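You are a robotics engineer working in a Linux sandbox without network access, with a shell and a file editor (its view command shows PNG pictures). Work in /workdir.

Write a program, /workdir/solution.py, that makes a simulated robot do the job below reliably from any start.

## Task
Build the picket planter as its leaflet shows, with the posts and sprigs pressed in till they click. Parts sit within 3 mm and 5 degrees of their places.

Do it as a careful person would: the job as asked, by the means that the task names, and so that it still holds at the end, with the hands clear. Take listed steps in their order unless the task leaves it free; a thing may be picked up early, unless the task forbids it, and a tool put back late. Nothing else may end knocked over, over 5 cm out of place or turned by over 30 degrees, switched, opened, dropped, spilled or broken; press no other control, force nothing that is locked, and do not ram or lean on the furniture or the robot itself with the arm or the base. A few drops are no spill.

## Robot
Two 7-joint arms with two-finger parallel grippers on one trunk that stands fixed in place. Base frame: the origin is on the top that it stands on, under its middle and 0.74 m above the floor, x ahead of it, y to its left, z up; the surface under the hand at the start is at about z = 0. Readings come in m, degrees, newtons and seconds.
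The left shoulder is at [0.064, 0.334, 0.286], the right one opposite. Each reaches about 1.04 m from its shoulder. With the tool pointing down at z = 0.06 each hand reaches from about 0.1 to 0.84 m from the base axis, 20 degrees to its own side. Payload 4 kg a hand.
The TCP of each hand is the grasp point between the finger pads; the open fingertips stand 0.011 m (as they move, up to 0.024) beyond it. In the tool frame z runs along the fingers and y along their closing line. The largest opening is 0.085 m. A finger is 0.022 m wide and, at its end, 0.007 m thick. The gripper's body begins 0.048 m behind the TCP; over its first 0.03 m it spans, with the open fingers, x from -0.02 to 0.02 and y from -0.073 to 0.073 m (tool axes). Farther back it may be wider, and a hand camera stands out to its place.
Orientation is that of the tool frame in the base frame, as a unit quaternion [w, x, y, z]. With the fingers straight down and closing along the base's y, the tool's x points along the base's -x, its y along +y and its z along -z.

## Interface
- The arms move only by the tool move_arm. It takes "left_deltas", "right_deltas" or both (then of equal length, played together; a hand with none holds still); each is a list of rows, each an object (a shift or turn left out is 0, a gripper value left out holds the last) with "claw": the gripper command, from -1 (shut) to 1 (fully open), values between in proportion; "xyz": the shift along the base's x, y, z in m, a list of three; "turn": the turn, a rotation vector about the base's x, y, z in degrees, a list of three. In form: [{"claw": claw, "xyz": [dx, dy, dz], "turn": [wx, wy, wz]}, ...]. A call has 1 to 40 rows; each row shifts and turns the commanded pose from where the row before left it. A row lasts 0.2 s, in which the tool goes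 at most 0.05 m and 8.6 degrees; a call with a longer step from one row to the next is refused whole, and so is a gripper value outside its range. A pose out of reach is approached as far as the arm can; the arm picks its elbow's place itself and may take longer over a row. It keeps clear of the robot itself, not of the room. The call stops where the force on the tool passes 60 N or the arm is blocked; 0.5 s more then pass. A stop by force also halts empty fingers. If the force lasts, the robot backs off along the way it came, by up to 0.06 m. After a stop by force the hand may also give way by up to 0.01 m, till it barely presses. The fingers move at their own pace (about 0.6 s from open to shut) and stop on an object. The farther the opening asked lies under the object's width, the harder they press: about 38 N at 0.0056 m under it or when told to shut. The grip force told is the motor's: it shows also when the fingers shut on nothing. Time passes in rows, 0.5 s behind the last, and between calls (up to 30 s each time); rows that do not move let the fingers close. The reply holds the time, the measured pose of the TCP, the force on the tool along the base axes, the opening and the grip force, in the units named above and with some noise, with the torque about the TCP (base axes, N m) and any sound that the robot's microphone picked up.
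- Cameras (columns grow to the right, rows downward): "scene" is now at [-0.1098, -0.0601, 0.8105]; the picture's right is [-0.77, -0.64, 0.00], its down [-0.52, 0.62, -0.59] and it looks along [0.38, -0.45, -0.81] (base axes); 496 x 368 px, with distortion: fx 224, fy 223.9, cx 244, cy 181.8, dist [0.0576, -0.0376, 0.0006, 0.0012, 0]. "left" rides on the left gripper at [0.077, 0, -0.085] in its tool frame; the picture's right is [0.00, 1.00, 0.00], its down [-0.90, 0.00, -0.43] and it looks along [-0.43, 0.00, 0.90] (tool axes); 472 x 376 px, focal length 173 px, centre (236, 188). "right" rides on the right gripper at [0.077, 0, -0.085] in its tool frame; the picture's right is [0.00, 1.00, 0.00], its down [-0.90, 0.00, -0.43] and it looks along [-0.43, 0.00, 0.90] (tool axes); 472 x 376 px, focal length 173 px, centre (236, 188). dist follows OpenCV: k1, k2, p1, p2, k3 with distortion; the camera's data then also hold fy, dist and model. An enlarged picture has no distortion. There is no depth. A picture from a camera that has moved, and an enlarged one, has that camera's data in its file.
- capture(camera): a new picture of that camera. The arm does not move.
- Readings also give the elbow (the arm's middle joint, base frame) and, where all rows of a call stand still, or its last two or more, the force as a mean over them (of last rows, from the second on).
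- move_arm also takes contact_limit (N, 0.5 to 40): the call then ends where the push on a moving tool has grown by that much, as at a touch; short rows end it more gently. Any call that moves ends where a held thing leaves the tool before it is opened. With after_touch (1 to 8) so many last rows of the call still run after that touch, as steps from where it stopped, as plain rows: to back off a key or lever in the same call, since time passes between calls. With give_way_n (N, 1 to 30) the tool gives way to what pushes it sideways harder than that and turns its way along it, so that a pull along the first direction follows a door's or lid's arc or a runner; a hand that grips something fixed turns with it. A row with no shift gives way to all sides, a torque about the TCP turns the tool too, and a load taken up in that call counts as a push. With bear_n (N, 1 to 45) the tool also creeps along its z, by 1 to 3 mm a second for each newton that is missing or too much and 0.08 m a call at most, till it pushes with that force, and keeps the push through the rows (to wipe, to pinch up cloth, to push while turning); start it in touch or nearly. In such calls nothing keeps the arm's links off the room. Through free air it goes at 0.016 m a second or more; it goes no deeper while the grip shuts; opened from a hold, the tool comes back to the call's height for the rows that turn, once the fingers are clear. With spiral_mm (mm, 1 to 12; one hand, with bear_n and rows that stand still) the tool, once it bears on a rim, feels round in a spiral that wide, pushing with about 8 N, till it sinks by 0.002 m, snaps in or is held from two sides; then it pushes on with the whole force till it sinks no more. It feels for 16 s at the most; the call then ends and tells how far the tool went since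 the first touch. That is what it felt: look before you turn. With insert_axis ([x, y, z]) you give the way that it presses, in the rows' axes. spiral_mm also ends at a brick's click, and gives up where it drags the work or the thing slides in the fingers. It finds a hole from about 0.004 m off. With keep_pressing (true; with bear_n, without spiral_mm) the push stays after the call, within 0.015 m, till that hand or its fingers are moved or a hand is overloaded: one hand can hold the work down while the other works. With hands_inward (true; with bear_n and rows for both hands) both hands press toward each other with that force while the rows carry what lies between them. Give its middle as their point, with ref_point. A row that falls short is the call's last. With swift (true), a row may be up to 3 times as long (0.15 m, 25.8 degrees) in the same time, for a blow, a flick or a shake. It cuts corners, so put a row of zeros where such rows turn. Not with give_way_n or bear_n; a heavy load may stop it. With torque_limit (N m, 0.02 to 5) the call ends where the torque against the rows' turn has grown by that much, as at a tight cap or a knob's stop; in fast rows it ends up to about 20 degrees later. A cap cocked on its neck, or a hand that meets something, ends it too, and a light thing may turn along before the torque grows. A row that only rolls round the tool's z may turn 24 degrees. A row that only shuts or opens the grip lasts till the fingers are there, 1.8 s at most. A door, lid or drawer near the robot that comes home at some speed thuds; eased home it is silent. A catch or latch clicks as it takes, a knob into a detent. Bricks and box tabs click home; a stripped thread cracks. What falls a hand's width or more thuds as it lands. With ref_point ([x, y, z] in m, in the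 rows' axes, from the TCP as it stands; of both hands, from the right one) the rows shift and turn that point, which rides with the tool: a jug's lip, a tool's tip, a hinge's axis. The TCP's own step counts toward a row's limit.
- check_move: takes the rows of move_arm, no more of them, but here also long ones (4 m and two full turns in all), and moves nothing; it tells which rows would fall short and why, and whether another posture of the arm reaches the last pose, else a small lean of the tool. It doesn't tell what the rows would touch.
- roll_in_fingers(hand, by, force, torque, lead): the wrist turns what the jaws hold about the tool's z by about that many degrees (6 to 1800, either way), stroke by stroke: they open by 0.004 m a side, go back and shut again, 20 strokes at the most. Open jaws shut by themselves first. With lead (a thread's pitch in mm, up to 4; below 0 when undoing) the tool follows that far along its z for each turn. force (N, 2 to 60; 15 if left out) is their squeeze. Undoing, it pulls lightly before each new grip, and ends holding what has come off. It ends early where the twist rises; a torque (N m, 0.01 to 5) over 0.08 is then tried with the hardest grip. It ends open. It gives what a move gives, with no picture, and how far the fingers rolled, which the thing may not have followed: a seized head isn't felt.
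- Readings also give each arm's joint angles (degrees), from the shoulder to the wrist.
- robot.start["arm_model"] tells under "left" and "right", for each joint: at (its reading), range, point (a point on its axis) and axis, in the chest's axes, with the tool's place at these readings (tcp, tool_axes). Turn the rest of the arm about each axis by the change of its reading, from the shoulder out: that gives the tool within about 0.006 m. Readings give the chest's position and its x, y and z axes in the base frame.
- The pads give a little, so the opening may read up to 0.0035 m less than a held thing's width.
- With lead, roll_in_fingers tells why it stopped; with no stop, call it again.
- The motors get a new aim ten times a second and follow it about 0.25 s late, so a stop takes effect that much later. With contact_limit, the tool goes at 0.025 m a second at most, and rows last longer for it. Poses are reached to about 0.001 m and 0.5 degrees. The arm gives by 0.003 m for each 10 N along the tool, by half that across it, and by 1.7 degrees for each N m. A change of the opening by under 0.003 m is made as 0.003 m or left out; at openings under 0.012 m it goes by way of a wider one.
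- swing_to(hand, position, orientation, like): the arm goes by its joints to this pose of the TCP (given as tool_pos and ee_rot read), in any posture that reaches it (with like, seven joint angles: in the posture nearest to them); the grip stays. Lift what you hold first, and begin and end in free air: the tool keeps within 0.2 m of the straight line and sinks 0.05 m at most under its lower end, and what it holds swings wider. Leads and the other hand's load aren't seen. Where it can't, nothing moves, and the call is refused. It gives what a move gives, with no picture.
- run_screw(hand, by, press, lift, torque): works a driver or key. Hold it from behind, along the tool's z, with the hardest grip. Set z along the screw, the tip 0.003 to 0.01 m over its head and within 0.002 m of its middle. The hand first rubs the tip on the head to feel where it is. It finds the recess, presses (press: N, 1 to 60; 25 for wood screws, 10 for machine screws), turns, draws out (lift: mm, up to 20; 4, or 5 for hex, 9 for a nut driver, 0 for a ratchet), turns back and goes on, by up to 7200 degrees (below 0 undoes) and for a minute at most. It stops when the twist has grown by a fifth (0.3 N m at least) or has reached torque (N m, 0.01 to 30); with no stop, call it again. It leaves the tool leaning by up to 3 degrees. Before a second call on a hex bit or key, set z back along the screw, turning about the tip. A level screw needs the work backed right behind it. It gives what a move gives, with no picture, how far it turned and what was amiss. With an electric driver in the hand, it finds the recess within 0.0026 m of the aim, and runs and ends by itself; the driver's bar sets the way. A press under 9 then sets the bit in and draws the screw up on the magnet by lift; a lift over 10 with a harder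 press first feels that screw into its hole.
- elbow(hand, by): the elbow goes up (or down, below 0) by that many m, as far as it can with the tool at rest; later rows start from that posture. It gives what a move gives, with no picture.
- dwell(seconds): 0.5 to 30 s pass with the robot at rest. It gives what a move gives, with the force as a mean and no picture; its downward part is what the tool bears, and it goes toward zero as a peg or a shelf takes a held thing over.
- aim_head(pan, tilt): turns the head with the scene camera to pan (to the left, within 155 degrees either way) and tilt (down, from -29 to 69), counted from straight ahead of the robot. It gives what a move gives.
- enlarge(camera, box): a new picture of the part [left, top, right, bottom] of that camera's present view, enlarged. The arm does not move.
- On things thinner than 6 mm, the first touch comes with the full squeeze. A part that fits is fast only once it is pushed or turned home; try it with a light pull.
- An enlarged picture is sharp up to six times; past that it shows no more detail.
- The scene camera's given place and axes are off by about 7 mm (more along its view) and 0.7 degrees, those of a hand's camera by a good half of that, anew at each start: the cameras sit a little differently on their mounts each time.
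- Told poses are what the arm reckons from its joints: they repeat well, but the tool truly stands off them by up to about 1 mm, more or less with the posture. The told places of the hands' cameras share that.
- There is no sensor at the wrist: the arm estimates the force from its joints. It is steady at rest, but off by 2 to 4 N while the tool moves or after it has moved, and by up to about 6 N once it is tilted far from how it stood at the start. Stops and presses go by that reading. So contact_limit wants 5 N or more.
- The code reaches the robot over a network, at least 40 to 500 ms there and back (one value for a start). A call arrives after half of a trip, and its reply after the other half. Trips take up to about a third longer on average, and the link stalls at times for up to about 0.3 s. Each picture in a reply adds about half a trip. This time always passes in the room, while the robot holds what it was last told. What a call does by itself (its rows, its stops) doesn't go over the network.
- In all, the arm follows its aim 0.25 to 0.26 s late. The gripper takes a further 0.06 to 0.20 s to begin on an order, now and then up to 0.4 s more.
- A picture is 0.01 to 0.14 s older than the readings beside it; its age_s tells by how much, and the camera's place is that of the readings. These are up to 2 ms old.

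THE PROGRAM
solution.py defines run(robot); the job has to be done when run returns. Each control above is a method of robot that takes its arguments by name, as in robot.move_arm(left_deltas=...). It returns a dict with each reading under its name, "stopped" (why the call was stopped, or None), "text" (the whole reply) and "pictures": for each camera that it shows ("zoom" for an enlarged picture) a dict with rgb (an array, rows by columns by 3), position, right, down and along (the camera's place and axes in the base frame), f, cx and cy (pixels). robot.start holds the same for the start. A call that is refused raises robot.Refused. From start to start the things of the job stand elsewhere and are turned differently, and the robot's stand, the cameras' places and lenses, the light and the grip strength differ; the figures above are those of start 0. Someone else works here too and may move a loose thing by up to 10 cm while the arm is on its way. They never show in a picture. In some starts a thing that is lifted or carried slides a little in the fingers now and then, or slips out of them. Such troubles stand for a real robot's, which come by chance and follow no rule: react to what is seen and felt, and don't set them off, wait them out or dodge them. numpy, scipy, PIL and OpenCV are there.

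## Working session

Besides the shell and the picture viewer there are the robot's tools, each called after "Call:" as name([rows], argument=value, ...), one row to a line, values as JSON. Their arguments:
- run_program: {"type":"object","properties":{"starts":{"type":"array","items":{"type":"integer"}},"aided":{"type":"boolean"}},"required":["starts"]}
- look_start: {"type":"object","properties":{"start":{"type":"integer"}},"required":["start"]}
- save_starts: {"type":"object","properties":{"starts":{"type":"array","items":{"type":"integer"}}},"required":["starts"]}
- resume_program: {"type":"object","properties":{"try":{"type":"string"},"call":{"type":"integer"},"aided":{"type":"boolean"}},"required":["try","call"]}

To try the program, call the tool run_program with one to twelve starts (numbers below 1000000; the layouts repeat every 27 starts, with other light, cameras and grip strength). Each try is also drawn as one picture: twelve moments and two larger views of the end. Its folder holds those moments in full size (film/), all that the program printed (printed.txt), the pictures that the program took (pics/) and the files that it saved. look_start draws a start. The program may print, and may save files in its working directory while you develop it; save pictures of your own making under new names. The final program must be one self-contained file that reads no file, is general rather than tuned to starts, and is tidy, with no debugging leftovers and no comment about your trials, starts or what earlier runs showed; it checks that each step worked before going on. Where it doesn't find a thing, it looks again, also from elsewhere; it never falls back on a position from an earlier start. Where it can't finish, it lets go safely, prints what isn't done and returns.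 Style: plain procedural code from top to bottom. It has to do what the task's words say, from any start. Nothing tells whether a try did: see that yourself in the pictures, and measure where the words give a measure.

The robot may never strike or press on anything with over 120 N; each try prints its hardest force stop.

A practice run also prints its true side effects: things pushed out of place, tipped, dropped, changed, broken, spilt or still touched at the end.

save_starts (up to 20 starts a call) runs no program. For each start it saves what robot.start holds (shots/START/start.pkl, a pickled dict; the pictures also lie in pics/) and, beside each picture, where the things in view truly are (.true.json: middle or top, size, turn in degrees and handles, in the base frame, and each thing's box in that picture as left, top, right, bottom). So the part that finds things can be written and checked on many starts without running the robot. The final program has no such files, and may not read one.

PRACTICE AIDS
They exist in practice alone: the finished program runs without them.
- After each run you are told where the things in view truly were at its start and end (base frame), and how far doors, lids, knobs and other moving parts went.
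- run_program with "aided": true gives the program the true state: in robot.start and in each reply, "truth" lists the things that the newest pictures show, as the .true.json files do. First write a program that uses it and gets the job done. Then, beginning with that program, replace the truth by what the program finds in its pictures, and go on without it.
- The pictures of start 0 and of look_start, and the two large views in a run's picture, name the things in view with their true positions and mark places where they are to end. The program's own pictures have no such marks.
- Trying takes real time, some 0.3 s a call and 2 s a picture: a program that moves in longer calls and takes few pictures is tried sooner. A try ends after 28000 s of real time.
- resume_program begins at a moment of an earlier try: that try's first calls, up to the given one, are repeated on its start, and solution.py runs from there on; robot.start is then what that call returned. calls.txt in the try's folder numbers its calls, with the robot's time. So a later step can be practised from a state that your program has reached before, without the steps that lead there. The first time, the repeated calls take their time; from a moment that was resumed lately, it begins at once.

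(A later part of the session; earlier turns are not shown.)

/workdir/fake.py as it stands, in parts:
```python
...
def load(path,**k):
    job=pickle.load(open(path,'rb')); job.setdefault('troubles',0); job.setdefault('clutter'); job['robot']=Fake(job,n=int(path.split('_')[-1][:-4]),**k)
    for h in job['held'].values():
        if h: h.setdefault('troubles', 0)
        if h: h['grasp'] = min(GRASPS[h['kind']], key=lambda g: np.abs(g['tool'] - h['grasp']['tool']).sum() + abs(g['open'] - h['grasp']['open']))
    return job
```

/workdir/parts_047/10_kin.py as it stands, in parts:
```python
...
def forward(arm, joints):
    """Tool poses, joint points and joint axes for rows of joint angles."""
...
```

```bash
cd /workdir && cp final_047.py solution.py && cat runs/049_start126/printed.txt | head -1 | cut -c1-2500; ls runs/049_start126/pics; python3 - <<'EOF'
import cv2,glob,numpy as np
fs=sorted(glob.glob('/workdir/runs/049_start126/pics/*.png'))[-3:]
cv2.imwrite('/workdir/tmp/a.png',np.hstack([cv2.resize(cv2.imread(f),(620,480)) for f in fs])); print(fs)
EOF
cat parts/20_clear.py
```

```text
{'stopped': 'stopped (right hand): the force on the tool passed its limit at 75 N (the readings are from after the stop); the commanded pose is now the measured one', 'text': 'time: 1344.6\nleft_tool_pos: [0.3238, 0.328, 0.6635]\nleft_ee_rot: [0.047, 0.908, 0.106, 0.403]\nleft_contact_force: [0.6, 0.1, 0.2]\nleft_moment: [-0.26, -0.24, -0.09]\nleft_opening: 0.0228\nleft_grasp_force: 0.1\nleft_joint angles: [0.6, -27.9, -0.1, 75.1, 0.4, 84.9, -13.8]\nleft_elbow: [-0.1371, 0.3372, 0.6579]\nright_tool_pos: [0.6746, -0.2673, 0.5512]\nright_ee_rot: [0.524, -0.526, 0.574, -0.345]\nright_contact_force: [-26.6, -4.8, 37.9]\nright_moment: [-0.99, 7.73, 0.81]\nright_opening: 0.0056\nright_grasp_force: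 31.0\nright_joint angles: [64.7, 1.3, 64.7, 106.1, -115.6, 10.2, 12.7]\nright_elbow: [0.075, -0.3201, 0.7061]\nchest position: [0.0002, 0.0001, 0.2858]\nchest axes: [[1.0, 0.0001, -0.0001], [-0.0001, 1.0, -0.0009], [0.0001, 0.0009, 1.0]]\nhead pan, tilt: [-31.4, 52.1]\nstops so far: 1, the hardest at 75 N\nstopped (right hand): the force on the tool passed its limit at 75 N (the readings are from after the stop); the commanded pose is now the measured one', 'time': 1344.6, 'left_tool_pos': [0.3238, 0.328, 0.6635], 'left_ee_rot': [0.047, 0.908, 0.106, 0.403], 'left_contact_force': [0.6, 0.1, 0.2], 'left_moment': [-0.26, -0.24, -0.09], 'left_opening': 0.0228, 'left_grasp_force': 0.1, 'left_joint angles': [0.6, -27.9, -0.1, 75.1, 0.4, 84.9, -13.8], 'left_elbow': [-0.1371, 0.3372, 0.6579], 'right_tool_pos': [0.6746, -0.2673, 0.5512], 'right_ee_rot': [0.524, -0.526, 0.574, -0.345], 'right_contact_force': [-26.6, -4.8, 37.9], 'right_moment': [-0.99, 7.73, 0.81], 'right_opening': 0.0056, 'right_grasp_force': 31.0, 'right_joint angles': [64.7, 1.3, 64.7, 106.1, -115.6, 10.2, 12.7], 'right_elbow': [0.075, -0.3201, 0.7061], 'chest position': [0.0002, 0.0001, 0.2858], 'chest axes': [[1.0, 0.0001, -0.0001], [-0.0001, 1.0, -0.0009], [0.0001, 0.0009, 1.0]], 'head pan, tilt': [-31.4, 52.1], 'stops so far': '1, the hardest at 75 N', 'stopped (right hand)': 'the force on the tool passed its limit at 75 N (the readings are from after the stop); the commanded pose is now the measured one'}
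581_scene.json
581_scene.png
582_right.json
582_right.png
583_left.json
583_left.png
['/workdir/runs/049_start126/pics/581_scene.png', '/workdir/runs/049_start126/pics/582_right.png', '/workdir/runs/049_start126/pics/583_left.png']


# ---------------------------------------------------------------- keeping clear
# A solid is (frame, half sizes, radius): a box with rounded edges. The robot is a set of balls (x, y, z, radius).

ELBOW_RADIUS = 0.085
LINK_BALLS = [(1, 3, share, 0.06) for share in (0.22, 0.38, 0.54, 0.7, 0.85)] + [(3, 5, 0, ELBOW_RADIUS)] \
    + [(3, 5, share, 0.054) for share in (0.2, 0.4, 0.6, 0.8)] + [(3, 5, 1, 0.062)]
UPPER_ARM = 5
WRIST_BALLS = np.array([[0, 0, -0.255, 0.052], [0, 0, -0.21, 0.044], [0, 0, -0.17, 0.043], [0, 0, -0.135, 0.043],
                        [0, 0, -0.1, 0.043], [0.055, 0.025, -0.153, 0.028], [0.055, -0.025, -0.153, 0.028],
                        [0.077, 0, -0.098, 0.024], [-0.04, 0, -0.103, 0.032]])
JOINT_LEVERS = np.array([0.7, 0.8, 0.45, 0.6, 0.3, 0.4, 0.1])
FULL_OPENING = 0.085


def box(frame, half, radius=0.0):
    return frame, np.array(half, float), radius


def slab(low, high):
    return box(pose(np.add(low, high) / 2), np.subtract(high, low) / 2)


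def rod(start, end, radius):
    span = np.subtract(end, start)
    return box(pose(np.add(start, end) / 2, axes_along(span + 1e-9, X)), (0, 0, np.linalg.norm(span) / 2), radius)


def placed_solids(frame, solids):
    return [(frame @ own, half, radius) for own, half, radius in solids]


def gaps(balls, solids, horizon=0.05):
    """Distance from each ball to the nearest solid, up to the horizon; below zero where they overlap."""
    flat = balls.reshape(-1, 4)
    nearest = np.full(len(flat), horizon)
    if len(solids) and len(flat):
        frames, halves, radii = (np.array(values) for values in zip(*solids))
        reach = np.linalg.norm(halves, axis=1) + radii + horizon
        i, k = np.nonzero(cdist(flat[:, :3], frames[:, :3, 3]) < reach + flat[:, 3:])
        beyond = np.abs(np.einsum("ni,nij->nj", flat[i, :3] - frames[k, :3, 3], frames[k, :3, :3])) - halves[k]
        outside = np.maximum(beyond, 0)
        inside = np.minimum(np.maximum(np.maximum(beyond[:, 0], beyond[:, 1]), beyond[:, 2]), 0)
        np.minimum.at(nearest, i, np.sqrt(np.einsum("ni,ni->n", outside, outside)) + inside - radii[k] - flat[i, 3])
    return nearest.reshape(balls.shape[:-1])


def ball_row(start, end, radius, count):
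    return np.column_stack([np.linspace(start, end, count), np.full(count, radius)])


def fingertip(width):
    """How far the fingertips stand beyond the TCP."""
    return 0.0245 - 0.0135 * (width / FULL_OPENING) ** 2.3


def finger_balls(width):
    """The fingers and their linkage, in the tool frame."""
    half, tip = width / 2, fingertip(width)
    balls = [(x, half + 0.0035, tip - 0.0035, 0.0036) for x in (-0.0076, 0, 0.0076)]
    balls += [(x, half + 0.0065, tip - z, 0.0068) for x in (-0.0046, 0.0046) for z in (0.012, 0.02, 0.028, 0.036)]
    pivot, palm = np.array([half + 0.008, tip - 0.043]), np.array([0.013, -0.075])
    balls += [(x, *(pivot + share * (palm - pivot)), 0.008) for x in (-0.011, 0, 0.011) for share in (0, 0.2, 0.4)]
    joint, knuckle = np.array([half + 0.026, tip - 0.051]), np.array([0.056 + 0.2 * half, -0.066 - 0.5 * half])
    balls += [(x, *(joint + share * (knuckle - joint)), 0.009) for x in (-0.006, 0.006) for share in (0, 0.33, 0.67, 1)]
    balls += [(0, 0.015, -0.068, 0.023)]
    return np.vstack([balls, np.multiply(balls, [1, -1, 1, 1])])


def hand_balls(width):
    return np.vstack([WRIST_BALLS, finger_balls(width)])


def rough_finger_balls(width):
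    half = width / 2
    return np.array([(0, side * y, z, r) for side in (-1, 1) for y, z, r in
                     ((half + 0.004, 0.006, 0.02), (half + 0.016, -0.025, 0.026), (0.042, -0.065, 0.032))])


def place_balls(frames, balls):
    """Balls given in a frame, for one frame or a stack of them."""
    places = balls[:, :3] @ np.swapaxes(frames[..., :3, :3], -1, -2) + frames[..., None, :3, 3]
    return np.concatenate([places, np.broadcast_to(balls[:, 3:], places.shape[:-1] + (1,))], -1)


def arm_balls(arm, joints, tool_balls):
    tool, points, _ = forward(arm, joints)
    links = np.stack([np.column_stack([points[:, a] + share * (points[:, b] - points[:, a]), np.full(len(tool), r)])
                      for a, b, share, r in LINK_BALLS], 1)
    return np.concatenate([links, place_balls(tool, np.vstack([WRIST_BALLS, tool_balls]))], 1)


def column(arm):
    x, y, z = arm["points"][0, 0], arm["points"][0, 1], arm["points"][1, 2]
    return [rod((x, y, 0), (x, y, z - 0.07), 0.05), rod((x, y, z - 0.03), (x, y, z), 0.068)]


def arm_gaps(arm, joints, tool_balls, solids):
    """For each posture, the arm's least distance to the solids and to itself."""
    balls = arm_balls(arm, joints, tool_balls)
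    upper, hand = balls[:, :UPPER_ARM - 1], balls[:, len(LINK_BALLS):]
    apart = np.linalg.norm(upper[:, :, None, :3] - hand[:, None, :, :3], axis=-1)
    own = apart - upper[:, :, None, 3] - hand[:, None, :, 3]
    return np.min([gaps(balls, solids).min(1), gaps(balls[:, UPPER_ARM:], column(arm)).min(1), own.min((1, 2))], 0)


def arm_solids(arm, joints, tool_balls):
    """An arm at rest, as an obstacle."""
    balls = arm_balls(arm, np.array([joints]), tool_balls)[0]
    links = [rod(balls[0, :3], balls[UPPER_ARM, :3], 0.06),
             rod(balls[UPPER_ARM, :3], balls[len(LINK_BALLS) - 1, :3], 0.054)]
    rest = np.vstack([balls[UPPER_ARM], balls[len(LINK_BALLS) - 1:]])
    return column(arm) + links + [box(pose(b[:3]), (0, 0, 0), b[3]) for b in rest]


def joint_line(start, end, spacing=0.025):
    count = int(np.radians(np.abs(end - start)) @ JOINT_LEVERS / spacing) + 2
    return np.linspace(start, end, count)


def find_way(arm, start, goal, tool_balls, solids, rng, wanted):
    """Postures that lead from start to goal in clear, straight joint moves; None if no way is found."""
    ends = np.array([start, goal])
    end_gaps = np.minimum(arm_gaps(arm, ends, tool_balls, solids) - 0.003, wanted)
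    lowest_elbow = min(0.5, elbow_heights(arm, ends).min() - 0.03)

    def passable(joints):
        away = np.radians(np.abs(joints[:, None] - ends)) @ JOINT_LEVERS
        least = np.minimum(end_gaps + 0.06 * away, wanted).min(1)
        return (arm_gaps(arm, joints, tool_balls, solids) >= least) & (elbow_heights(arm, joints) > lowest_elbow)

    def free(a, b):
        line = joint_line(a, b)
        return passable(line[2::5]).all() and passable(line).all() if len(line) > 12 else passable(line).all()

    def reach_out(tree, target):
        nodes = np.array([node for node, _ in tree])
        near = int(np.argmin(np.abs(nodes - target) @ JOINT_LEVERS))
        line = joint_line(nodes[near], target)[:70]
        blocked = np.flatnonzero(~passable(line))
        last = len(line) - 1 if len(blocked) == 0 else blocked[0] - 2
        if last < 1:
            return False
        tree.append((line[last], near))
        return np.allclose(line[last], target)

    def branch(tree):
        way, index = [], len(tree) - 1
        while index is not None:
            way.append(tree[index][0])
            index = tree[index][1]
        return way

    if free(start, goal):
        return [goal]
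    trees = [[(start, None)], [(goal, None)]]
    for count in range(700):
        grown, other = trees[count % 2], trees[1 - count % 2]
        spread = 12 + 0.15 * count
        target = start + rng.uniform(0, 1, 7) * (goal - start) + rng.normal(0, spread, 7)
        size = len(grown)
        reach_out(grown, np.clip(target, arm["low"] + 8, arm["high"] - 8))
        if len(grown) == size:
            continue
        while True:
            size = len(other)
            if reach_out(other, grown[-1][0]):
                return shorten(branch(trees[0])[::-1] + branch(trees[1])[1:], free, rng)[1:]
            if len(other) == size:
                break
    return None


def shorten(way, free, rng):
    for _ in range(12):
        if len(way) > 2:
            k = int(rng.integers(1, len(way) - 1))
            middle = (way[k - 1] + way[k + 1]) / 2
            if free(way[k - 1], way[k + 1]):
                del way[k]
            elif free(way[k - 1], (way[k] + middle) / 2) and free((way[k] + middle) / 2, way[k + 1]):
                way[k] = (way[k] + middle) / 2
    return way


def roomy_posture(arm, near, spread, tool_balls, solids, rng):
    """A posture with much room round it, about `spread` degrees from the given one."""
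    joints = np.clip(near + rng.normal(0, spread, (40, 7)), arm["low"] + 12, arm["high"] - 12)
    return joints[(arm_gaps(arm, joints, tool_balls, solids) + 0.05 * elbow_heights(arm, joints)).argmax()]


def tool_line(start, end, spacing=0.02, degrees=5):
    """Tool poses on the straight way from start to end, without the start."""
    shift, spin = end[:3, 3] - start[:3, 3], rotation_between(start[:3, :3], end[:3, :3])
    count = max(1, int(np.ceil(np.linalg.norm(shift) / spacing)), int(np.ceil(np.linalg.norm(spin) / degrees)))
    return [pose(start[:3, 3] + shift * k / count, turn(spin, k / count) @ start[:3, :3]) for k in range(1, count + 1)]


def rate_postures(arm, poses, solids, tool_balls=np.empty((0, 4))):
    """Postures at the first pose from which the tool can go straight through the others, best first.

    Gives the postures and their merits: 1 where there is ample room to joint limits and obstacles all the way."""
    joints = postures(arm, poses[0])
    first, merit = joints, np.ones(len(joints))
    for target in [poses[0]] + [p for a, b in zip(poses, poses[1:]) for p in tool_line(a, b, 0.045, 12)]:
        if len(joints) == 0:
            break
        before = joints
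        joints, reached = settle(arm, joints, target, 3)
        bent = np.minimum((joints[:, 3] - 10) / 15, (arm["high"][3] - joints[:, 3] - 1) / 6)
        limits = np.minimum(joints - arm["low"], arm["high"] - joints)[:, [0, 1, 2, 4, 5, 6]].min(1)
        merit = np.min([merit, bent, (limits - 3) / 12, arm_gaps(arm, joints, tool_balls, solids) / 0.03], 0)
        keep = reached & (merit > 0) & (np.abs(joints - before).max(1) < 30)
        first, joints, merit = first[keep], joints[keep], merit[keep]
    merit = merit - 0.6 * (0.71 - elbow_heights(arm, first))
    order = np.argsort(-merit)
    return first[order], merit[order]
```

View /workdir/tmp/a.png

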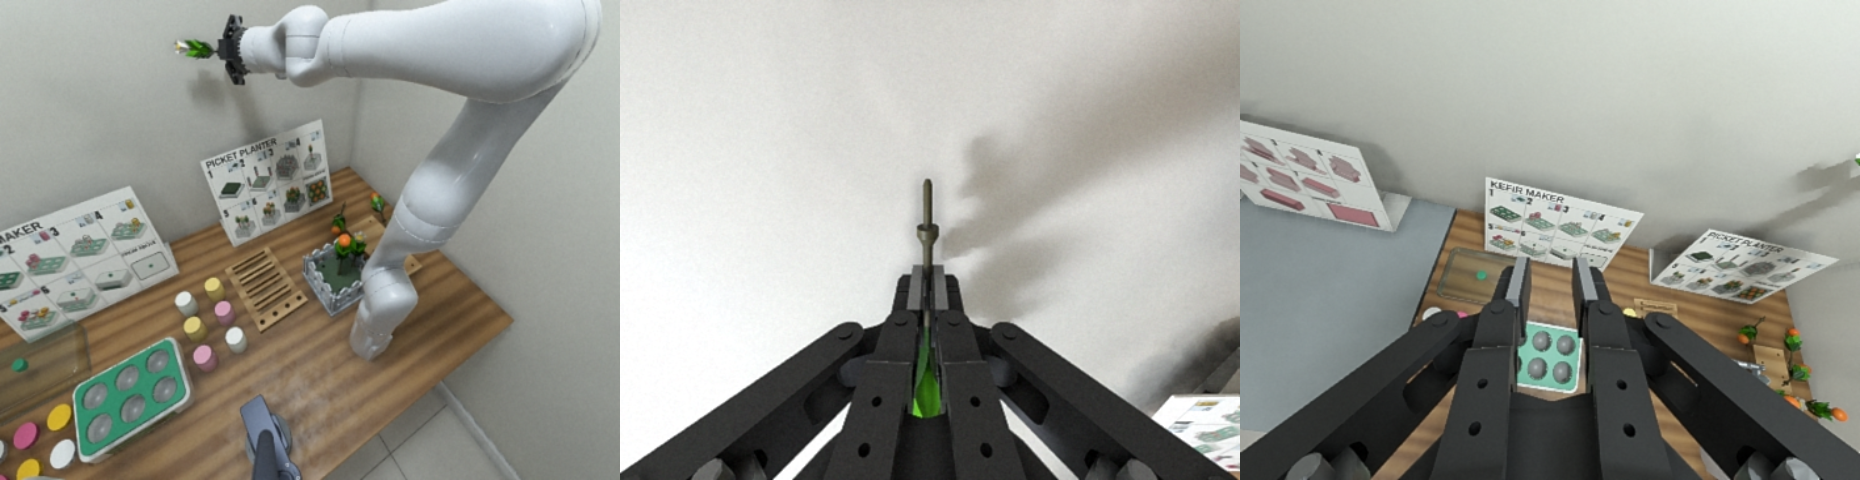

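```bash
cd /workdir && cat parts/10_kin.py && python3 - <<'EOF'
from ovl import *
import glob
from fake import load
for run in ('runs/029_start45','runs/034_start72'):
    job=load(sorted(glob.glob(run+'/job_*.pkl'))[0]); print(run,'far',job['far'],'edge',job['edge'],'leaflet',job['leaflet'][:3,3])
arm=job['arms']['right']; q=np.array([64.7, 1.3, 64.7, 106.1, -115.6, 10.2, 12.7])
print(arm['low'],arm['high'])
T,P,A=forward(arm,q[None]); print(T[0],P[0],A[0])
J=np.vstack([np.cross(A[0],T[0,:3,3]-P[0]).T,A[0].T]); print('sv',np.linalg.svd(J)[1])
w=np.array([-26.6,-4.8,37.9,-0.99,7.73,0.81]); print('joint torques',J.T@w)
EOF
```

```text
# ---------------------------------------------------------------- arm kinematics

def read_arm(model, chest):
    """The arm's model, brought to the posture with all joints at zero. The upper arm is not to lean far back."""
    arm = {"points": np.array(model["point"]) + chest, "axes": unit(model["axis"]),
           "tool": pose(np.array(model["tcp"]) + chest,
                        Rotation.from_matrix(np.array(model["tool_axes"]).T).as_matrix()),
           "low": np.array(model["range"])[:, 0], "high": np.array(model["range"])[:, 1]}
    tool, points, axes = forward(arm, -np.array([model["at"]]))
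    arm.update(tool=tool[0], points=points[0], axes=axes[0])
    arm["low"][1] = -55
    return arm


def forward(arm, joints):
    """Tool poses, joint points and joint axes for rows of joint angles."""
    angles = np.radians(joints)
    count = len(angles)
    rot, shift = np.tile(np.eye(3), (count, 1, 1)), np.zeros((count, 3))
    points, axes = np.empty((count, 7, 3)), np.empty((count, 7, 3))
    sine, versine = np.sin(angles), 1 - np.cos(angles)
    for j, (point, (x, y, z)) in enumerate(zip(arm["points"], arm["axes"])):
        points[:, j], axes[:, j] = rot @ point + shift, rot @ arm["axes"][j]
        cross = np.array([[0, -z, y], [z, 0, -x], [-y, x, 0]])
        rot = rot @ (np.eye(3) + sine[:, j, None, None] * cross + versine[:, j, None, None] * (cross @ cross))
        shift = points[:, j] - rot @ point
    tool = np.tile(np.eye(4), (count, 1, 1))
    tool[:, :3, :3], tool[:, :3, 3] = rot @ arm["tool"][:3, :3], rot @ arm["tool"][:3, 3] + shift
    return tool, points, axes


def settle(arm, joints, targets, rounds=4):
    """The nearest joint angles that give the target poses, and which rows got there."""
    joints = np.array(joints, float)
    for k in range(rounds + 1):
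        tool, points, axes = forward(arm, joints)
        twist = 0.5 * np.cross(tool[:, :3, :3], targets[..., :3, :3], axisa=-2, axisb=-2).sum(-2)
        error = np.hstack([targets[..., :3, 3] - tool[:, :3, 3], 0.3 * twist])
        if k == rounds:
            return joints, np.linalg.norm(error, axis=1) < 4e-4
        slopes = np.concatenate([np.cross(axes, tool[:, None, :3, 3] - points), 0.3 * axes], axis=2)
        weights = np.linalg.solve(slopes.transpose(0, 2, 1) @ slopes + 1e-5 * np.eye(6), error[..., None])
        joints += np.clip(np.degrees(slopes @ weights)[..., 0], -15, 15)


def spin_matrices(axis, angles):
    return Rotation.from_rotvec(np.outer(angles, axis)).as_matrix()


def postures(arm, target, swivels=24):
    """Joint angles that reach a pose: the elbow all round its circle, with both shoulder and wrist flips."""
    points = arm["points"]
    shoulder = np.array([points[0, 0], points[0, 1], points[1, 2]])
    upper, fore = points[3, 2] - points[1, 2], points[5, 2] - points[3, 2]
    span = target[:3, 3] - (arm["tool"][2, 3] - points[5, 2]) * target[:3, 2] - shoulder
    length = np.linalg.norm(span)
    if not upper - fore + 0.1 < length < upper + fore - 0.001:
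        return np.empty((0, 7))
    along = (upper ** 2 - fore ** 2 + length ** 2) / (2 * length)
    frame = axes_along(span, Z)
    around = np.arange(swivels) * 2 * np.pi / swivels
    ring = np.sqrt(upper ** 2 - along ** 2) * np.column_stack([np.cos(around), np.sin(around)])
    elbow = np.column_stack([ring, np.full(swivels, along)]) @ frame.T
    q1, q2 = np.arctan2(elbow[:, 1], elbow[:, 0]), np.arccos(np.clip(elbow[:, 2] / upper, -1, 1))
    rot = spin_matrices(Z, q1) @ spin_matrices(Y, q2)
    forearm = np.einsum("nji,nj->ni", rot, span - elbow)
    q3, q4 = np.arctan2(forearm[:, 1], forearm[:, 0]), np.arccos(np.clip(forearm[:, 2] / fore, -1, 1))
    rot = rot @ spin_matrices(Z, q3) @ spin_matrices(Y, q4)
    wrist = rot.transpose(0, 2, 1) @ target[:3, :3] @ arm["tool"][:3, :3].T
    q5, q6 = np.arctan2(wrist[:, 1, 2], wrist[:, 0, 2]), np.arccos(np.clip(wrist[:, 2, 2], -1, 1))
    q7 = np.arctan2(wrist[:, 2, 1], -wrist[:, 2, 0])
    joints = np.degrees(np.column_stack([q1, q2, q3, q4, q5, q6, q7]))
    joints = np.vstack([joints, joints * [1, 1, 1, 1, 1, -1, 1] + [0, 0, 0, 0, 180, 0, 180]])
    joints = np.vstack([joints, joints * [1, -1, 1, 1, 1, 1, 1] + [180, 0, 180, 0, 0, 0, 0]])
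    joints = (joints * np.sign(arm["axes"].sum(1)) + 180) % 360 - 180
    joints = joints[joint_room(arm, joints) > 0]
    joints, reached = settle(arm, joints, target)
    return joints[reached & (joint_room(arm, joints) > 0)]


def joint_room(arm, joints):
    """Degrees left to the nearest joint limit."""
    return np.minimum(joints - arm["low"], arm["high"] - joints).min(-1)


def elbow_heights(arm, joints):
    return forward(arm, joints)[1][:, 3, 2]
runs/029_start45 far 0.684 edge -0.7339999999999999 leaflet [ 0.544 -0.337 -0.   ]
runs/034_start72 far 0.684 edge -0.7359999999999999 leaflet [ 0.542 -0.341 -0.   ]
[-175.  -55. -175.    2. -175. -117. -175.] [175. 126. 175. 145. 175. 117. 175.]
[[ 0.104 -0.242  0.965  0.675]
 [-0.966  0.207  0.155 -0.267]
 [-0.237 -0.948 -0.212  0.551]
 [ 0.     0.     0.     1.   ]] [[ 0.06  -0.33   0.157]
 [ 0.065 -0.332  0.286]
 [ 0.073 -0.331  0.496]
 [ 0.075 -0.32   0.706]
 [ 0.274 -0.315  0.646]
 [ 0.376 -0.316  0.616]
 [ 0.538 -0.29   0.581]] [[ 0.     0.     1.   ]
 [-0.904  0.427  0.   ]
 [-0.01  -0.02  -1.   ]
 [-0.     1.    -0.021]
 [-0.958  0.006  0.287]
 [ 0.259 -0.414  0.873]
 [-0.965 -0.155  0.212]]
sv [1.943 1.714 1.255 0.316 0.116 0.03 ]
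joint torques [ -0.474 -12.066   0.716 -10.851  -0.32    1.473  -0.075]
```

```bash
cd /workdir && cat > solution.py <<'EOF'
def run(robot):
    s = robot.start
    print({k: v for k, v in s.items() if k.startswith('right')})
    r = robot.dwell(seconds=1); print('dwell', r['right_contact_force'], r['right_moment'])
    for k in range(5):
        r = robot.move_arm(right_deltas=[{'xyz': [-0.002, 0, 0]}] + [{}] * 3)
        print(k, r['right_tool_pos'], r['right_contact_force'], r['right_moment'], r['right_joint angles'], r['stopped'])
    r = robot.move_arm(right_deltas=[{'xyz': [-0.01, 0, 0]}] * 3 + [{}] * 3)
    print(r['right_tool_pos'], r['right_contact_force'], r['right_moment'], r['right_joint angles'], r['stopped'])
    r = robot.move_arm(right_deltas=[{'xyz': [0.002, 0, 0]}] * 35, contact_limit=7)
    print(r['right_tool_pos'], r['right_contact_force'], r['right_moment'], r['right_joint angles'], r['stopped'])
EOF
```

```text
(no output)
```

Call:
resume_program(try="048_start126", call=523, aided=true)

```text
start 126: the program ran to its end; ended at 1362 s after 8 calls; force stops 1, the hardest at 75 N; side effects: pp sprig1 is still touched; picture: runs/050_start126/film.png
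truly, at the start (base frame, m): planter base middle [0.245, -0.364, 0.026], turned -90.0 degrees; fence panel middle [0.307, -0.161, 0.053], turned -87.0 degrees; fence panel middle [0.357, -0.158, 0.053], turned -87.0 degrees; fence panel middle [0.407, -0.155, 0.053], turned -87.0 degrees; fence panel middle [0.457, -0.152, 0.053], turned -87.0 degrees; corner post middle [0.249, -0.102, 0.058], turned -87.0 degrees; corner post middle [0.251, -0.144, 0.058], turned -87.0 degrees; corner post middle [0.254, -0.186, 0.058], turned -87.0 degrees; corner post middle [0.256, -0.228, 0.058], turned -87.0 degrees; tall mandarin sprig middle [0.454, -0.409, 0.017], turned -102.0 degrees; blossom sprig middle [0.207, -0.662, 0.018], turned 91.0 degrees; blossom sprig middle [0.086, -0.523, 0.027], turned -138.0 degrees; short mandarin sprig middle [0.448, -0.517, 0.025], turned -143.0 degrees; short mandarin sprig middle [0.23, -0.595, 0.086], turned 90.0 degrees; short mandarin sprig middle [0.398, -0.662, 0.025], turned 62.0 degrees; short mandarin sprig middle [0.31, -0.642, 0.029], turned 30.0 degrees
truly, at the end (base frame, m): planter base middle [0.245, -0.365, 0.026], turned -90.0 degrees; fence panel middle [0.245, -0.293, 0.068], turned 0.0 degrees; fence panel middle [0.317, -0.365, 0.068], turned 89.0 degrees; fence panel middle [0.245, -0.437, 0.068], turned -180.0 degrees; fence panel middle [0.173, -0.365, 0.068], turned -90.0 degrees; corner post middle [0.317, -0.437, 0.057], turned -180.0 degrees; corner post middle [0.317, -0.293, 0.057], turned 179.0 degrees; corner post middle [0.173, -0.292, 0.057], turned -90.0 degrees; tall mandarin sprig middle [0.245, -0.365, 0.129], turned 4.0 degrees; blossom sprig middle [0.682, -0.242, 0.546], turned 179.0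 degrees; blossom sprig middle [0.245, -0.419, 0.113], turned 115.0 degrees; short mandarin sprig middle [0.448, -0.517, 0.025], turned -143.0 degrees; short mandarin sprig middle [0.23, -0.595, 0.086], turned 90.0 degrees; short mandarin sprig middle [0.398, -0.662, 0.025], turned 62.0 degrees; short mandarin sprig middle [0.309, -0.642, 0.029], turned 30.0 degrees
{'right_tool_pos': [0.6746, -0.2673, 0.5512], 'right_ee_rot': [0.524, -0.526, 0.574, -0.345], 'right_contact_force': [-26.6, -4.8, 37.9], 'right_moment': [-0.99, 7.73, 0.81], 'right_opening': 0.0056, 'right_grasp_force': 31.0, 'right_joint angles': [64.7, 1.3, 64.7, 106.1, -115.6, 10.2, 12.7], 'right_elbow': [0.075, -0.3201, 0.7061]}
dwell [-1.5, -0.1, 2.1] [-0.14, 0.45, -0.02]
0 [0.6608, -0.2671, 0.5416] [-0.7, 0.3, 1.9] [-0.15, 0.44, 0.01] [67.7, -2.2, 64.4, 107.5, -110.6, 5.9, 7.6] None
1 [0.6596, -0.2674, 0.5418] [-0.2, 0.0, 2.0] [-0.1, 0.45, 0.0] [67.2, -2.5, 63.7, 107.6, -111.6, 5.6, 8.9] None
2 [0.6576, -0.267, 0.5418] [-0.3, 0.0, 1.7] [-0.1, 0.42, -0.03] [65.9, -2.9, 61.9, 107.9, -113.9, 5.0, 11.3] None
3 [0.6552, -0.2671, 0.5415] [0.2, 0.3, 1.1] [-0.14, 0.26, -0.09] [64.1, -3.3, 59.7, 108.2, -116.1, 4.6, 13.7] None
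4 [0.6529, -0.2671, 0.5424] [0.7, 1.2, 0.6] [-0.15, 0.32, -0.19] [62.5, -3.7, 57.7, 108.3, -117.7, 4.1, 15.5] None
[0.6232, -0.2672, 0.542] [-0.8, 0.1, 2.4] [0.0, 0.54, -0.1] [36.0, -6.4, 29.8, 111.7, -130.1, 2.8, 27.5] None
[0.6743, -0.2677, 0.5415] [-2.4, 0.3, 2.5] [-0.2, 0.27, -0.13] [79.5, 3.9, 83.2, 105.8, -100.9, 13.8, -5.9] stopped in row 28 (right hand): the force on the tool changed by as much as was asked; the commanded pose now lies on the row's line, as far along as the tool got
```

```bash
cd /workdir && cat > solution.py <<'EOF'
def run(robot):
    s = robot.start
    print({k: v for k, v in s.items() if k.startswith('right')})
EOF
```

```text
(no output)
```

Call:
resume_program(try="048_start126", call=522, aided=false)

```text
start 126: the program ran to its end; ended at 1340 s after 0 calls; force stops 0; side effects: pp sprig1 is still touched; picture: runs/051_start126/film.png
truly, at the start (base frame, m): planter base middle [0.245, -0.364, 0.026], turned -90.0 degrees; fence panel middle [0.307, -0.161, 0.053], turned -87.0 degrees; fence panel middle [0.357, -0.158, 0.053], turned -87.0 degrees; fence panel middle [0.407, -0.155, 0.053], turned -87.0 degrees; fence panel middle [0.457, -0.152, 0.053], turned -87.0 degrees; corner post middle [0.249, -0.102, 0.058], turned -87.0 degrees; corner post middle [0.251, -0.144, 0.058], turned -87.0 degrees; corner post middle [0.254, -0.186, 0.058], turned -87.0 degrees; corner post middle [0.256, -0.228, 0.058], turned -87.0 degrees; tall mandarin sprig middle [0.454, -0.409, 0.017], turned -102.0 degrees; blossom sprig middle [0.207, -0.662, 0.018], turned 91.0 degrees; blossom sprig middle [0.086, -0.523, 0.027], turned -138.0 degrees; short mandarin sprig middle [0.448, -0.517, 0.025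], turned -143.0 degrees; short mandarin sprig middle [0.23, -0.595, 0.086], turned 90.0 degrees; short mandarin sprig middle [0.398, -0.662, 0.025], turned 62.0 degrees; short mandarin sprig middle [0.31, -0.642, 0.029], turned 30.0 degrees
truly, at the end (base frame, m): planter base middle [0.245, -0.365, 0.026], turned -90.0 degrees; fence panel middle [0.245, -0.293, 0.068], turned 0.0 degrees; fence panel middle [0.317, -0.365, 0.068], turned 89.0 degrees; fence panel middle [0.245, -0.437, 0.068], turned -180.0 degrees; fence panel middle [0.173, -0.365, 0.068], turned -90.0 degrees; corner post middle [0.317, -0.437, 0.057], turned -180.0 degrees; corner post middle [0.317, -0.293, 0.057], turned 179.0 degrees; corner post middle [0.173, -0.436, 0.057], turned -91.0 degrees; corner post middle [0.173, -0.292, 0.057], turned -90.0 degrees; tall mandarin sprig middle [0.245, -0.365, 0.129], turned 4.0 degrees; blossom sprig middle [0.249, -0.685, 0.188], turned 112.0 degrees; blossom sprig middle [0.245, -0.419, 0.113], turned 115.0 degrees; short mandarin sprig middle [0.448, -0.517, 0.025], turned -143.0 degrees; short mandarin sprig middle [0.23, -0.595, 0.086], turned 90.0 degrees; short mandarin sprig middle [0.398, -0.662, 0.025], turned 62.0 degrees; short mandarin sprig middle [0.309, -0.642, 0.029], turned 30.0 degrees
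{'right_tool_pos': [0.2268, -0.6854, 0.2014], 'right_ee_rot': [-0.053, -0.14, 0.95, -0.275], 'right_contact_force': [-1.8, -0.7, 0.6], 'right_moment': [0.12, 0.04, 0.14], 'right_opening': 0.005, 'right_grasp_force': 29.3, 'right_joint angles': [75.3, -12.6, 118.6, 134.0, -110.7, -36.6, 5.8], 'right_elbow': [0.052, -0.4171, 0.6981]}
```

```bash
cd /workdir && cp final_047.py solution.py && cat parts/60_plan.py
```

```text
# ---------------------------------------------------------------- planning grasps
# A grasp holds the tool's pose in the part's frame. Only "final" grasps can put a part into the planter.

def grasp_at(pinch, rot, width, depth, cost, zone, margin=0.012, final=False):
    """Fingers that come `margin` wider than `width` and close round the pinch point, their tips `depth` beyond it."""
    tool = pose(np.subtract(pinch, (fingertip(width) - depth) * rot[:, 2]), rot)
    return {"tool": tool, "pinch": np.array(pinch), "width": width, "open": width + margin,
            "cost": cost, "zone": zone, "final": final}


def leaning(lean, sideways=0):
    """The tool's axes when it points at the part's foot, leaning about its closing line."""
    return turn(Y, lean) @ DOWN @ turn(X, sideways)


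def lean_cost(lean):
    return (lean / 45) ** 2 + 0.4 * (lean > 0)


def sprig_grasps(kind):
    head, width, depth = SPRIG_LEAVES[kind] + HEAD, 0.031, 0.007
    if kind == "blossom":
        head, width, depth = head + 0.005, 0.029, 0.009
    grasps = []
    leans = [(a, 0) for a in range(-120, 121, 12)] + [(a, b) for a in range(-36, 1, 12) for b in (-12, 12)]
    for lean, sideways in leans:
        rot, sine, final = leaning(lean, sideways), np.sin(np.radians(lean)), -48 <= lean <= 0
        cost = 0.7 * lean_cost(lean) + abs(sideways) / 10 if final else 0.2
        pinch = head * Z + 0.004 * sine * rot[:, 0]
        grasps.append(grasp_at(pinch, rot, width, depth + 0.003 * abs(sine), cost, "top", 0.014, final))
    for height in sorted({0.048, SPRIG_LEAVES[kind] - 0.021}):
        for lean in (75, 90, 105, 120, 135, 150):
            grasps += [grasp_at(height * Z, leaning(side * lean), 0.006, 0.008, abs(lean - 95) / 150, "low", 0.02)
                       for side in (-1, 1)]
    for lean in (-135, -120, -105, -90, -75, 75, 90, 105, 120, 135):
        grasps += [grasp_at(height * Z, leaning(lean), 0.006, 0.0055, 0.6 + (height < SPRIG_PEG) / 2, "low", 0.008)
                   for height in (0.009, 0.044, SPRIG_LEAVES[kind] - 0.014)]
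    grasps += [grasp_at(head * Z, leaning(side * lean), width, 0.005, 0.6, "top", 0.008)
               for lean in range(45, 121, 15) for side in (-1, 1)]
    return grasps


def post_grasps():
    grasps = [grasp_at(0.085 * Z, leaning(lean), 0.018, 0.016, lean_cost(lean), "top", 0.01, final=True)
              for lean in range(-40, 31, 10)]
    for lean in (60, 75, 90, 105, 120):
        grasps += [grasp_at(height * Z, leaning(side * angle), 0.018, 0.007, abs(lean - 90) / 100, zone)
                   for side in (-1, 1) for height, zone, angle in ((0.082, "top", lean - 15), (0.03, "low", lean + 15))]
    return grasps


def panel_grasps():
    grasps = [grasp_at((x * np.sign(lean), 0, 0.061), leaning(lean), 0.008, 0.011, lean_cost(lean) + 8 * x, "top",
                       final=True)
              for lean in range(-40, 31, 10) for x in ((0, 0.02, 0.036) if abs(lean) > 15 else (0,))]
    grasps += [grasp_at((0, 0, 0.012), leaning(lean), 0.008, 0.01, 0.1, "low") for lean in (150, 180, 210)]
    for lean in (-25, -12, 0, 12, 25):
        for roll in (0, 180):
            rot = turn(X, lean) @ np.column_stack([Z, X, Y]) @ turn(Z, roll)
            grasps += [grasp_at(height * Z, rot, 0.025, 0.0022 - abs(lean) / 9000, 0.1 + abs(lean) / 25, "flat", 0.007)
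                       for height in (0.036, 0.082)]
    return grasps


def clear_of_part(kind, grasp):
    """Whether the open hand stays off the part; the panel's solids don't show the gaps between its pickets."""
    hand = place_balls(grasp["tool"], hand_balls(grasp["open"]))
    return grasp["zone"] == "flat" or gaps(hand, MODELS[kind]["solids"]).min() > 0.001


GRASPS = {kind: [grasp for grasp in grasps if clear_of_part(kind, grasp)] for kind, grasps in
          {"post": post_grasps(), "panel": panel_grasps(),
           **{kind: sprig_grasps(kind) for kind in SPRIG_LEAVES}}.items()}


def backed(tool, distance):
    return shifted(tool, -distance * tool[:3, 2])


def turns_of(kind):
    return np.array([turned(Z, angle) for angle in MODELS[kind]["turns"]])


def parked_solids(job, hand):
    return arm_solids(job["arms"][hand], PARKED[hand], rough_finger_balls(FULL_OPENING))


def best_option(job, hand, tools, width, way_of, solids, costs=0.0):
    """Among the tool poses, the cheapest at which the fingers have room and the arm can go its way."""
    arm = job["arms"][hand]
    span = np.linalg.norm(tools[:, :3, 3] - 0.3095 * tools[:, :3, 2] - arm["points"][1], axis=1)
    stations = np.stack([tools @ pose(-back * Z) for back in (0, 0.015, 0.04)], 1)
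    raised = np.stack([pose(up * Z) @ tools for up in (0, 0.055, 0.11)], 1)
    room = gaps(place_balls(stations, hand_balls(width)), solids + both_columns(job), 0.01).min((1, 2))
    berth = gaps(place_balls(raised, hand_balls(width)), both_columns(job), 0.03).min((1, 2))
    costs = costs + 0.7 * (1 - room / 0.01) ** 2 + (1 - berth / 0.03) ** 2 + 0.8 * np.abs(span - 0.47) + variety(job, 1)
    best = None
    for k in [k for k in np.argsort(costs) if room[k] > 0.001 and berth[k] > -0.008 and 0.23 < span[k] < 0.74][:8]:
        if best is not None and costs[k] > best["cost"] - 0.15:
            break
        way = way_of(tools[k])
        joints, merit = rate_postures(arm, way, solids + parked_solids(job, OTHER[hand]))
        if len(joints) and (best is None or costs[k] + 0.8 * (1 - merit[0]) < best["cost"]):
            best = {"hand": hand, "tool": tools[k], "way": way, "cost": costs[k] + 0.8 * (1 - merit[0])}
    return best


def cheapest(options):
    return min(filter(None, options), key=lambda option: option["cost"], default=None)


def is_upright(part):
    return part["frame"][2, 2] > 0.95


def lift_for(part):
    return 0.11 if part["kind"] in ("post", "panel") else 0.06 if is_upright(part) else 0.09


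def pick_option(job, hand, part, grasp, solids):
    tools = part["frame"] @ turns_of(part["kind"]) @ grasp["tool"]
    costs = 2.5 * tools[:, 2, 1] ** 2
    for tried in job["failed"]:
        costs += 1.5 * np.exp(-(np.linalg.norm(tools[:, :3, 3] - tried[:3, 3], axis=1) / 0.02) ** 2)
    option = best_option(job, hand, tools, grasp["open"],
                         lambda tool: [backed(tool, 0.07), tool, shifted(tool, lift_for(part) * Z)], solids, costs)
    return option and dict(option, grasp=grasp)


def hover_shift(job, place):
    """From a part's place to where it is held for a look: up, and away from the other sprigs or a near shoulder."""
    kind, frame = PLACES[place]
    if kind in SPRIG_LEAVES:
        return 0.1 * Z + 0.35 * job["base"][:3, :3] @ (frame[:3, 3] * [1, 1, 0])
    away = min(((carry(job["base"], frame[:3, 3]) - arm["points"][0]) * [1, 1, 0] for arm in job["arms"].values()),
               key=np.linalg.norm)
    return (0.06 if kind == "post" else 0.108) * Z + np.clip(0.15 - np.linalg.norm(away), 0, 0.04) * unit(away)


def place_option(job, hand, place, grasp, solids, grip=None):
    kind, frame = PLACES[place]
    tools = job["base"] @ frame @ turns_of(kind) @ (grasp["tool"] if grip is None else inverse(grip))
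    shifts = (hover_shift(job, place), hover_shift(job, place) * Z, -0.008 * Z)
    tools = tools[~crowds_other_arm(job, hand, pose(shifts[0]) @ tools, grasp["width"], 0.02)]
    blind = ~in_plain_sight(carry(job["base"] @ frame, 0.06 * Z), (tools @ CAMERA_MOUNT)[:, :3, 3] + 0.03 * Z, solids)
    option = best_option(job, hand, tools, grasp["open"] - 0.005,
                         lambda tool: [*(shifted(tool, by) for by in shifts), backed(tool, 0.05)], solids, 0.4 * blind)
    return option and dict(option, grasp=grasp)


def press_option(job, place):
    """How the tips of shut fingers can press on the top of a part."""
    kind, frame = PLACES[place]
    pinch = MODELS[kind]["top"] * Z + 0.0035 * Y
    leans = np.array([0, -15, -30])
    on_top = [grasp_at(pinch, leaning(lean), 0, 0, 0, "top")["tool"] for lean in leans]
    tools = np.concatenate([job["base"] @ frame @ turned(Z, spin) @ on_top for spin in range(0, 360, 30)])
    solids = obstacles(but_for(job, place))
    options = [best_option(job, hand, tools, 0, lambda tool: [shifted(tool, 0.05 * Z), shifted(tool, -0.004 * Z)],
                           solids, np.tile(lean_cost(leans), 12))
               for hand in HANDS]
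    return cheapest(options)


def rest_option(job, hand):
    """How the held part can be laid, as flat as may be, on a free spot of the table."""
    held, rng, solids = job["held"][hand], job["rng"], obstacles(job)
    model, count = MODELS[held["kind"]], 2500
    others = solids[1:] + [keep_out(job)] + both_columns(job)
    for tilt in (88, 60, 30, 0):
        frames = np.tile(np.eye(4), (count, 1, 1))
        frames[:, :3, :3] = spin_matrices(Z, rng.uniform(0, 2 * np.pi, count)) @ turn(X, tilt)
        spots = rng.uniform((0.05, job["edge"] + 0.05, 0), (job["far"] - 0.08, job["border"], 0), (count, 3))
        frames[:, :3, 3] = spots - frames[:, :3, :3] @ model["middle"]
        frames[:, 2, 3] -= (carry(frames[0], model["balls"][:, :3])[:, 2] - model["balls"][:, 3]).min()
        room = gaps(place_balls(frames, model["balls"]), others).min(1)
        costs = 2 * (1 - room / 0.05) ** 2 + 1.5 * np.linalg.norm(spots - (0.35, job["edge"] + 0.4, 0), axis=1)
        best = [k for k in np.argsort(costs) if room[k] > 0.008][:60]
        tools = (frames[best, None] @ turns_of(held["kind"]) @ inverse(held["grip"])).reshape(-1, 4, 4)
        costs = np.repeat(costs[best], len(model["turns"])) + 0.5 * (1 + tools[:, 2, 2]) + 2.5 * tools[:, 2, 1] ** 2
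        option = best and best_option(job, hand, tools, held["grasp"]["open"],
                                      lambda tool: [shifted(tool, 0.09 * Z), tool, backed(tool, 0.07)], solids, costs)
        if option:
            return option
    return None


def hand_gaps(kind, tool, width, grasp):
    """For each turn of the part, the room between a hand that holds it and one that comes for the grasp."""
    holder = place_balls(tool, hand_balls(width + 0.012))
    comer = place_balls(np.stack([turns_of(kind) @ backed(grasp["tool"], back) for back in (0, 0.03)], 1),
                        hand_balls(grasp["open"]))
    comer = comer.reshape(len(comer), -1, 4)
    return np.array([(cdist(balls[:, :3], holder[:, :3]) - balls[:, 3:] - holder[:, 3]).min() for balls in comer])


def can_pass(kind, held, grasp):
    return held["zone"] != grasp["zone"] and hand_gaps(kind, held["tool"], held["width"], grasp).max() > 0.006


def passes_between(kind, start, end):
    """The hands and grasps by which a part gets from one option's hold to another's; None if there is no such chain."""
    if start["hand"] != end["hand"]:
        return [end] if can_pass(kind, start["grasp"], end["grasp"]) else None
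    if start["grasp"] is end["grasp"]:
        return []
    for middle in sorted(GRASPS[kind], key=lambda grasp: grasp["cost"]):
        if can_pass(kind, start["grasp"], middle) and can_pass(kind, middle, end["grasp"]):
            return [{"hand": OTHER[start["hand"]], "grasp": middle}, end]
    return None


def pick_cost(grasp):
    return 0.2 if grasp["final"] else grasp["cost"]


def best_route(kind, starts, ends):
    """The cheapest way from one of the holds in `starts` to one in `ends`, as (cost, start, passes, end), or None."""
    routes = []
    for start, end in itertools.product(starts, ends):
        same_hand, same_grasp = start["hand"] == end["hand"], start["grasp"] is end["grasp"]
        extra = 0 if same_hand and same_grasp else (1.8 if same_hand else 1.1) + pick_cost(start["grasp"])
        routes.append((start["cost"] + end["cost"] + end["grasp"]["cost"] + extra, start, end))
    for cost, start, end in sorted(routes, key=lambda route: route[0])[:60]:
        passes = passes_between(kind, start, end)
        if passes is not None:
            return cost, start, passes, end
    return None


def pick_options(job, part, give):
    solids = obstacles(job, part, give)
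    grasps = [grasp for grasp in GRASPS[part["kind"]] if grasp["zone"] == "top" or not is_upright(part)]
    return [option for hand in HANDS for grasp in grasps if (option := pick_option(job, hand, part, grasp, solids))]


def place_options(job, place, spared=None):
    solids = obstacles(job, spared)
    grasps = [grasp for grasp in GRASPS[PLACES[place][0]] if grasp["final"]]
    return [option for hand in HANDS for grasp in grasps if (option := place_option(job, hand, place, grasp, solids))]


def plan_pass(job, giver, grasp):
    """A meeting in free air at which the other hand can take the held part with this grasp.

    Gives the posture of the giving arm, the part's frame and the pose of the taking tool."""
    taker, held, rng = OTHER[giver], job["held"][giver], job["rng"]
    room = hand_gaps(held["kind"], inverse(held["grip"]), held["grasp"]["width"], grasp)
    turns = turns_of(held["kind"])[room > min(0.02, room.max() - 0.002)]
    count = 6000
    frames = np.tile(np.eye(4), (count, 1, 1))
    frames[:, :3, :3] = Rotation.random(count, rng).as_matrix()
    middle = np.clip(job["edge"] + 0.35, -0.22, 0)
    places = rng.uniform((0.3, middle - 0.08, 0.22), (0.45, middle + 0.08, 0.4), (count, 3))
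    frames[:, :3, 3] = places - frames[:, :3, :3] @ MODELS[held["kind"]]["middle"]
    tools = {giver: frames @ inverse(held["grip"]),
             taker: frames @ turns[rng.integers(len(turns), size=count)] @ grasp["tool"]}
    wrists = {hand: tool[:, :3, 3] - 0.33 * tool[:, :3, 2] for hand, tool in tools.items()}
    costs = places[:, 2] + np.maximum(0, 0.4 - (wrists["left"] - wrists["right"])[:, 1]) * 3
    for hand, wrist in wrists.items():
        span = np.linalg.norm(wrist - job["arms"][hand]["points"][1], axis=1)
        costs += (np.maximum(0, np.abs(span - 0.46) - 0.1) + np.maximum(0, 0.33 - wrist[:, 2])
                  + np.maximum(0, job["edge"] + 0.12 - wrist[:, 1])) * 6
    costs += turn_angles(tool_pose(job, giver), tools[giver]) / 900
    solids, meetings = obstacles(job), []
    for k in np.argsort(costs)[:80]:
        give, take = tools[giver][k], tools[taker][k]
        give_joints, give_merit = rate_postures(job["arms"][giver], [give, backed(give, 0.07)],
                                                solids + parked_solids(job, taker), carried_balls(job, giver))
        if len(give_joints):
            best = np.argmin(np.abs(give_joints - joint_angles(job, giver)).sum(1) / 1500 - give_merit)
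            giving = arm_solids(job["arms"][giver], give_joints[best], rough_finger_balls(held["grasp"]["open"]))
            take_joints, take_merit = rate_postures(job["arms"][taker], [backed(take, 0.07), take], solids + giving)
            if len(take_joints):
                meetings.append((costs[k] - give_merit[best] - take_merit[0], give_joints[best], frames[k], take))
        if len(meetings) == 8:
            break
    if not meetings:
        raise Trouble(f"the hands found no place to pass the {held['kind']}")
    return min(meetings, key=lambda meeting: meeting[0])[1:]


# ---------------------------------------------------------------- choosing what to pick up

def part_gap(part, solids, lift=0.0):
    return gaps(place_balls(shifted(part["frame"], lift * Z), MODELS[part["kind"]]["balls"]), solids, 0.1).min()


def part_solids(part):
    return placed_solids(part["frame"], MODELS[part["kind"]]["solids"])


def is_covered(job, part):
    """Whether another loose part lies on this one."""
    solids = [solid for other in job["loose"] if other is not part and not is_upright(other)
              for solid in part_solids(other)]
    return min(part_gap(part, solids, lift) for lift in (0.015, 0.03, 0.045)) < min(part_gap(part, solids), 0) - 0.004


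def in_the_way(job):
    """The loose parts that lie where others are to go."""
    solids = [solid for place, (kind, frame) in enumerate(PLACES) if place not in job["built"]
              for solid in part_solids({"kind": kind, "frame": job["base"] @ frame})]
    return [part for part in job["loose"] if part_gap(part, solids) < 0.004]


def neighbours(job, parts):
    solids = [solid for part in parts for solid in part_solids(part)]
    return [other for other in job["loose"]
            if not is_upright(other) and all(other is not part for part in parts) and part_gap(other, solids) < 0.025]


def best_pick(job, part, ends, gives):
    """The best way to pick a part up, with its way into the planter in mind if `ends` are given.

    Where there is no other way, the fingers may brush lying sprigs aside, by one of the `gives` (m)."""
    for level, give in enumerate(gives):
        starts = pick_options(job, part, give)
        route = best_route(part["kind"], starts, ends) if ends else None
        if route:
            pick = dict(route[1], cost=route[0])
        else:
            pick = cheapest(dict(start, cost=start["cost"] + pick_cost(start["grasp"]) + 3) for start in starts)
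        if pick:
            return dict(pick, part=part, frame=part["frame"], ends=ends, give=give, cost=pick["cost"] + level)
    return None


def choose_pick(job, place):
    """What to pick up next: a part that is in the way, one for this place, or one that hems those in."""
    kind = PLACES[place][0]
    blocking, wanted = in_the_way(job), [part for part in job["loose"] if part["kind"] == kind]
    ends = place_options(job, place)
    for gives in ((0, 0.004), (0.004, 0.03)):
        for parts in (blocking, neighbours(job, blocking), wanted, neighbours(job, wanted)):
            pick = cheapest(best_pick(job, part, ends if part["kind"] == kind else [], gives)
                            for part in parts if gives[0] or not is_covered(job, part))
            if pick:
                return pick
    raise Trouble(f"no {kind} can be reached" if wanted else f"no {kind} was found")
```

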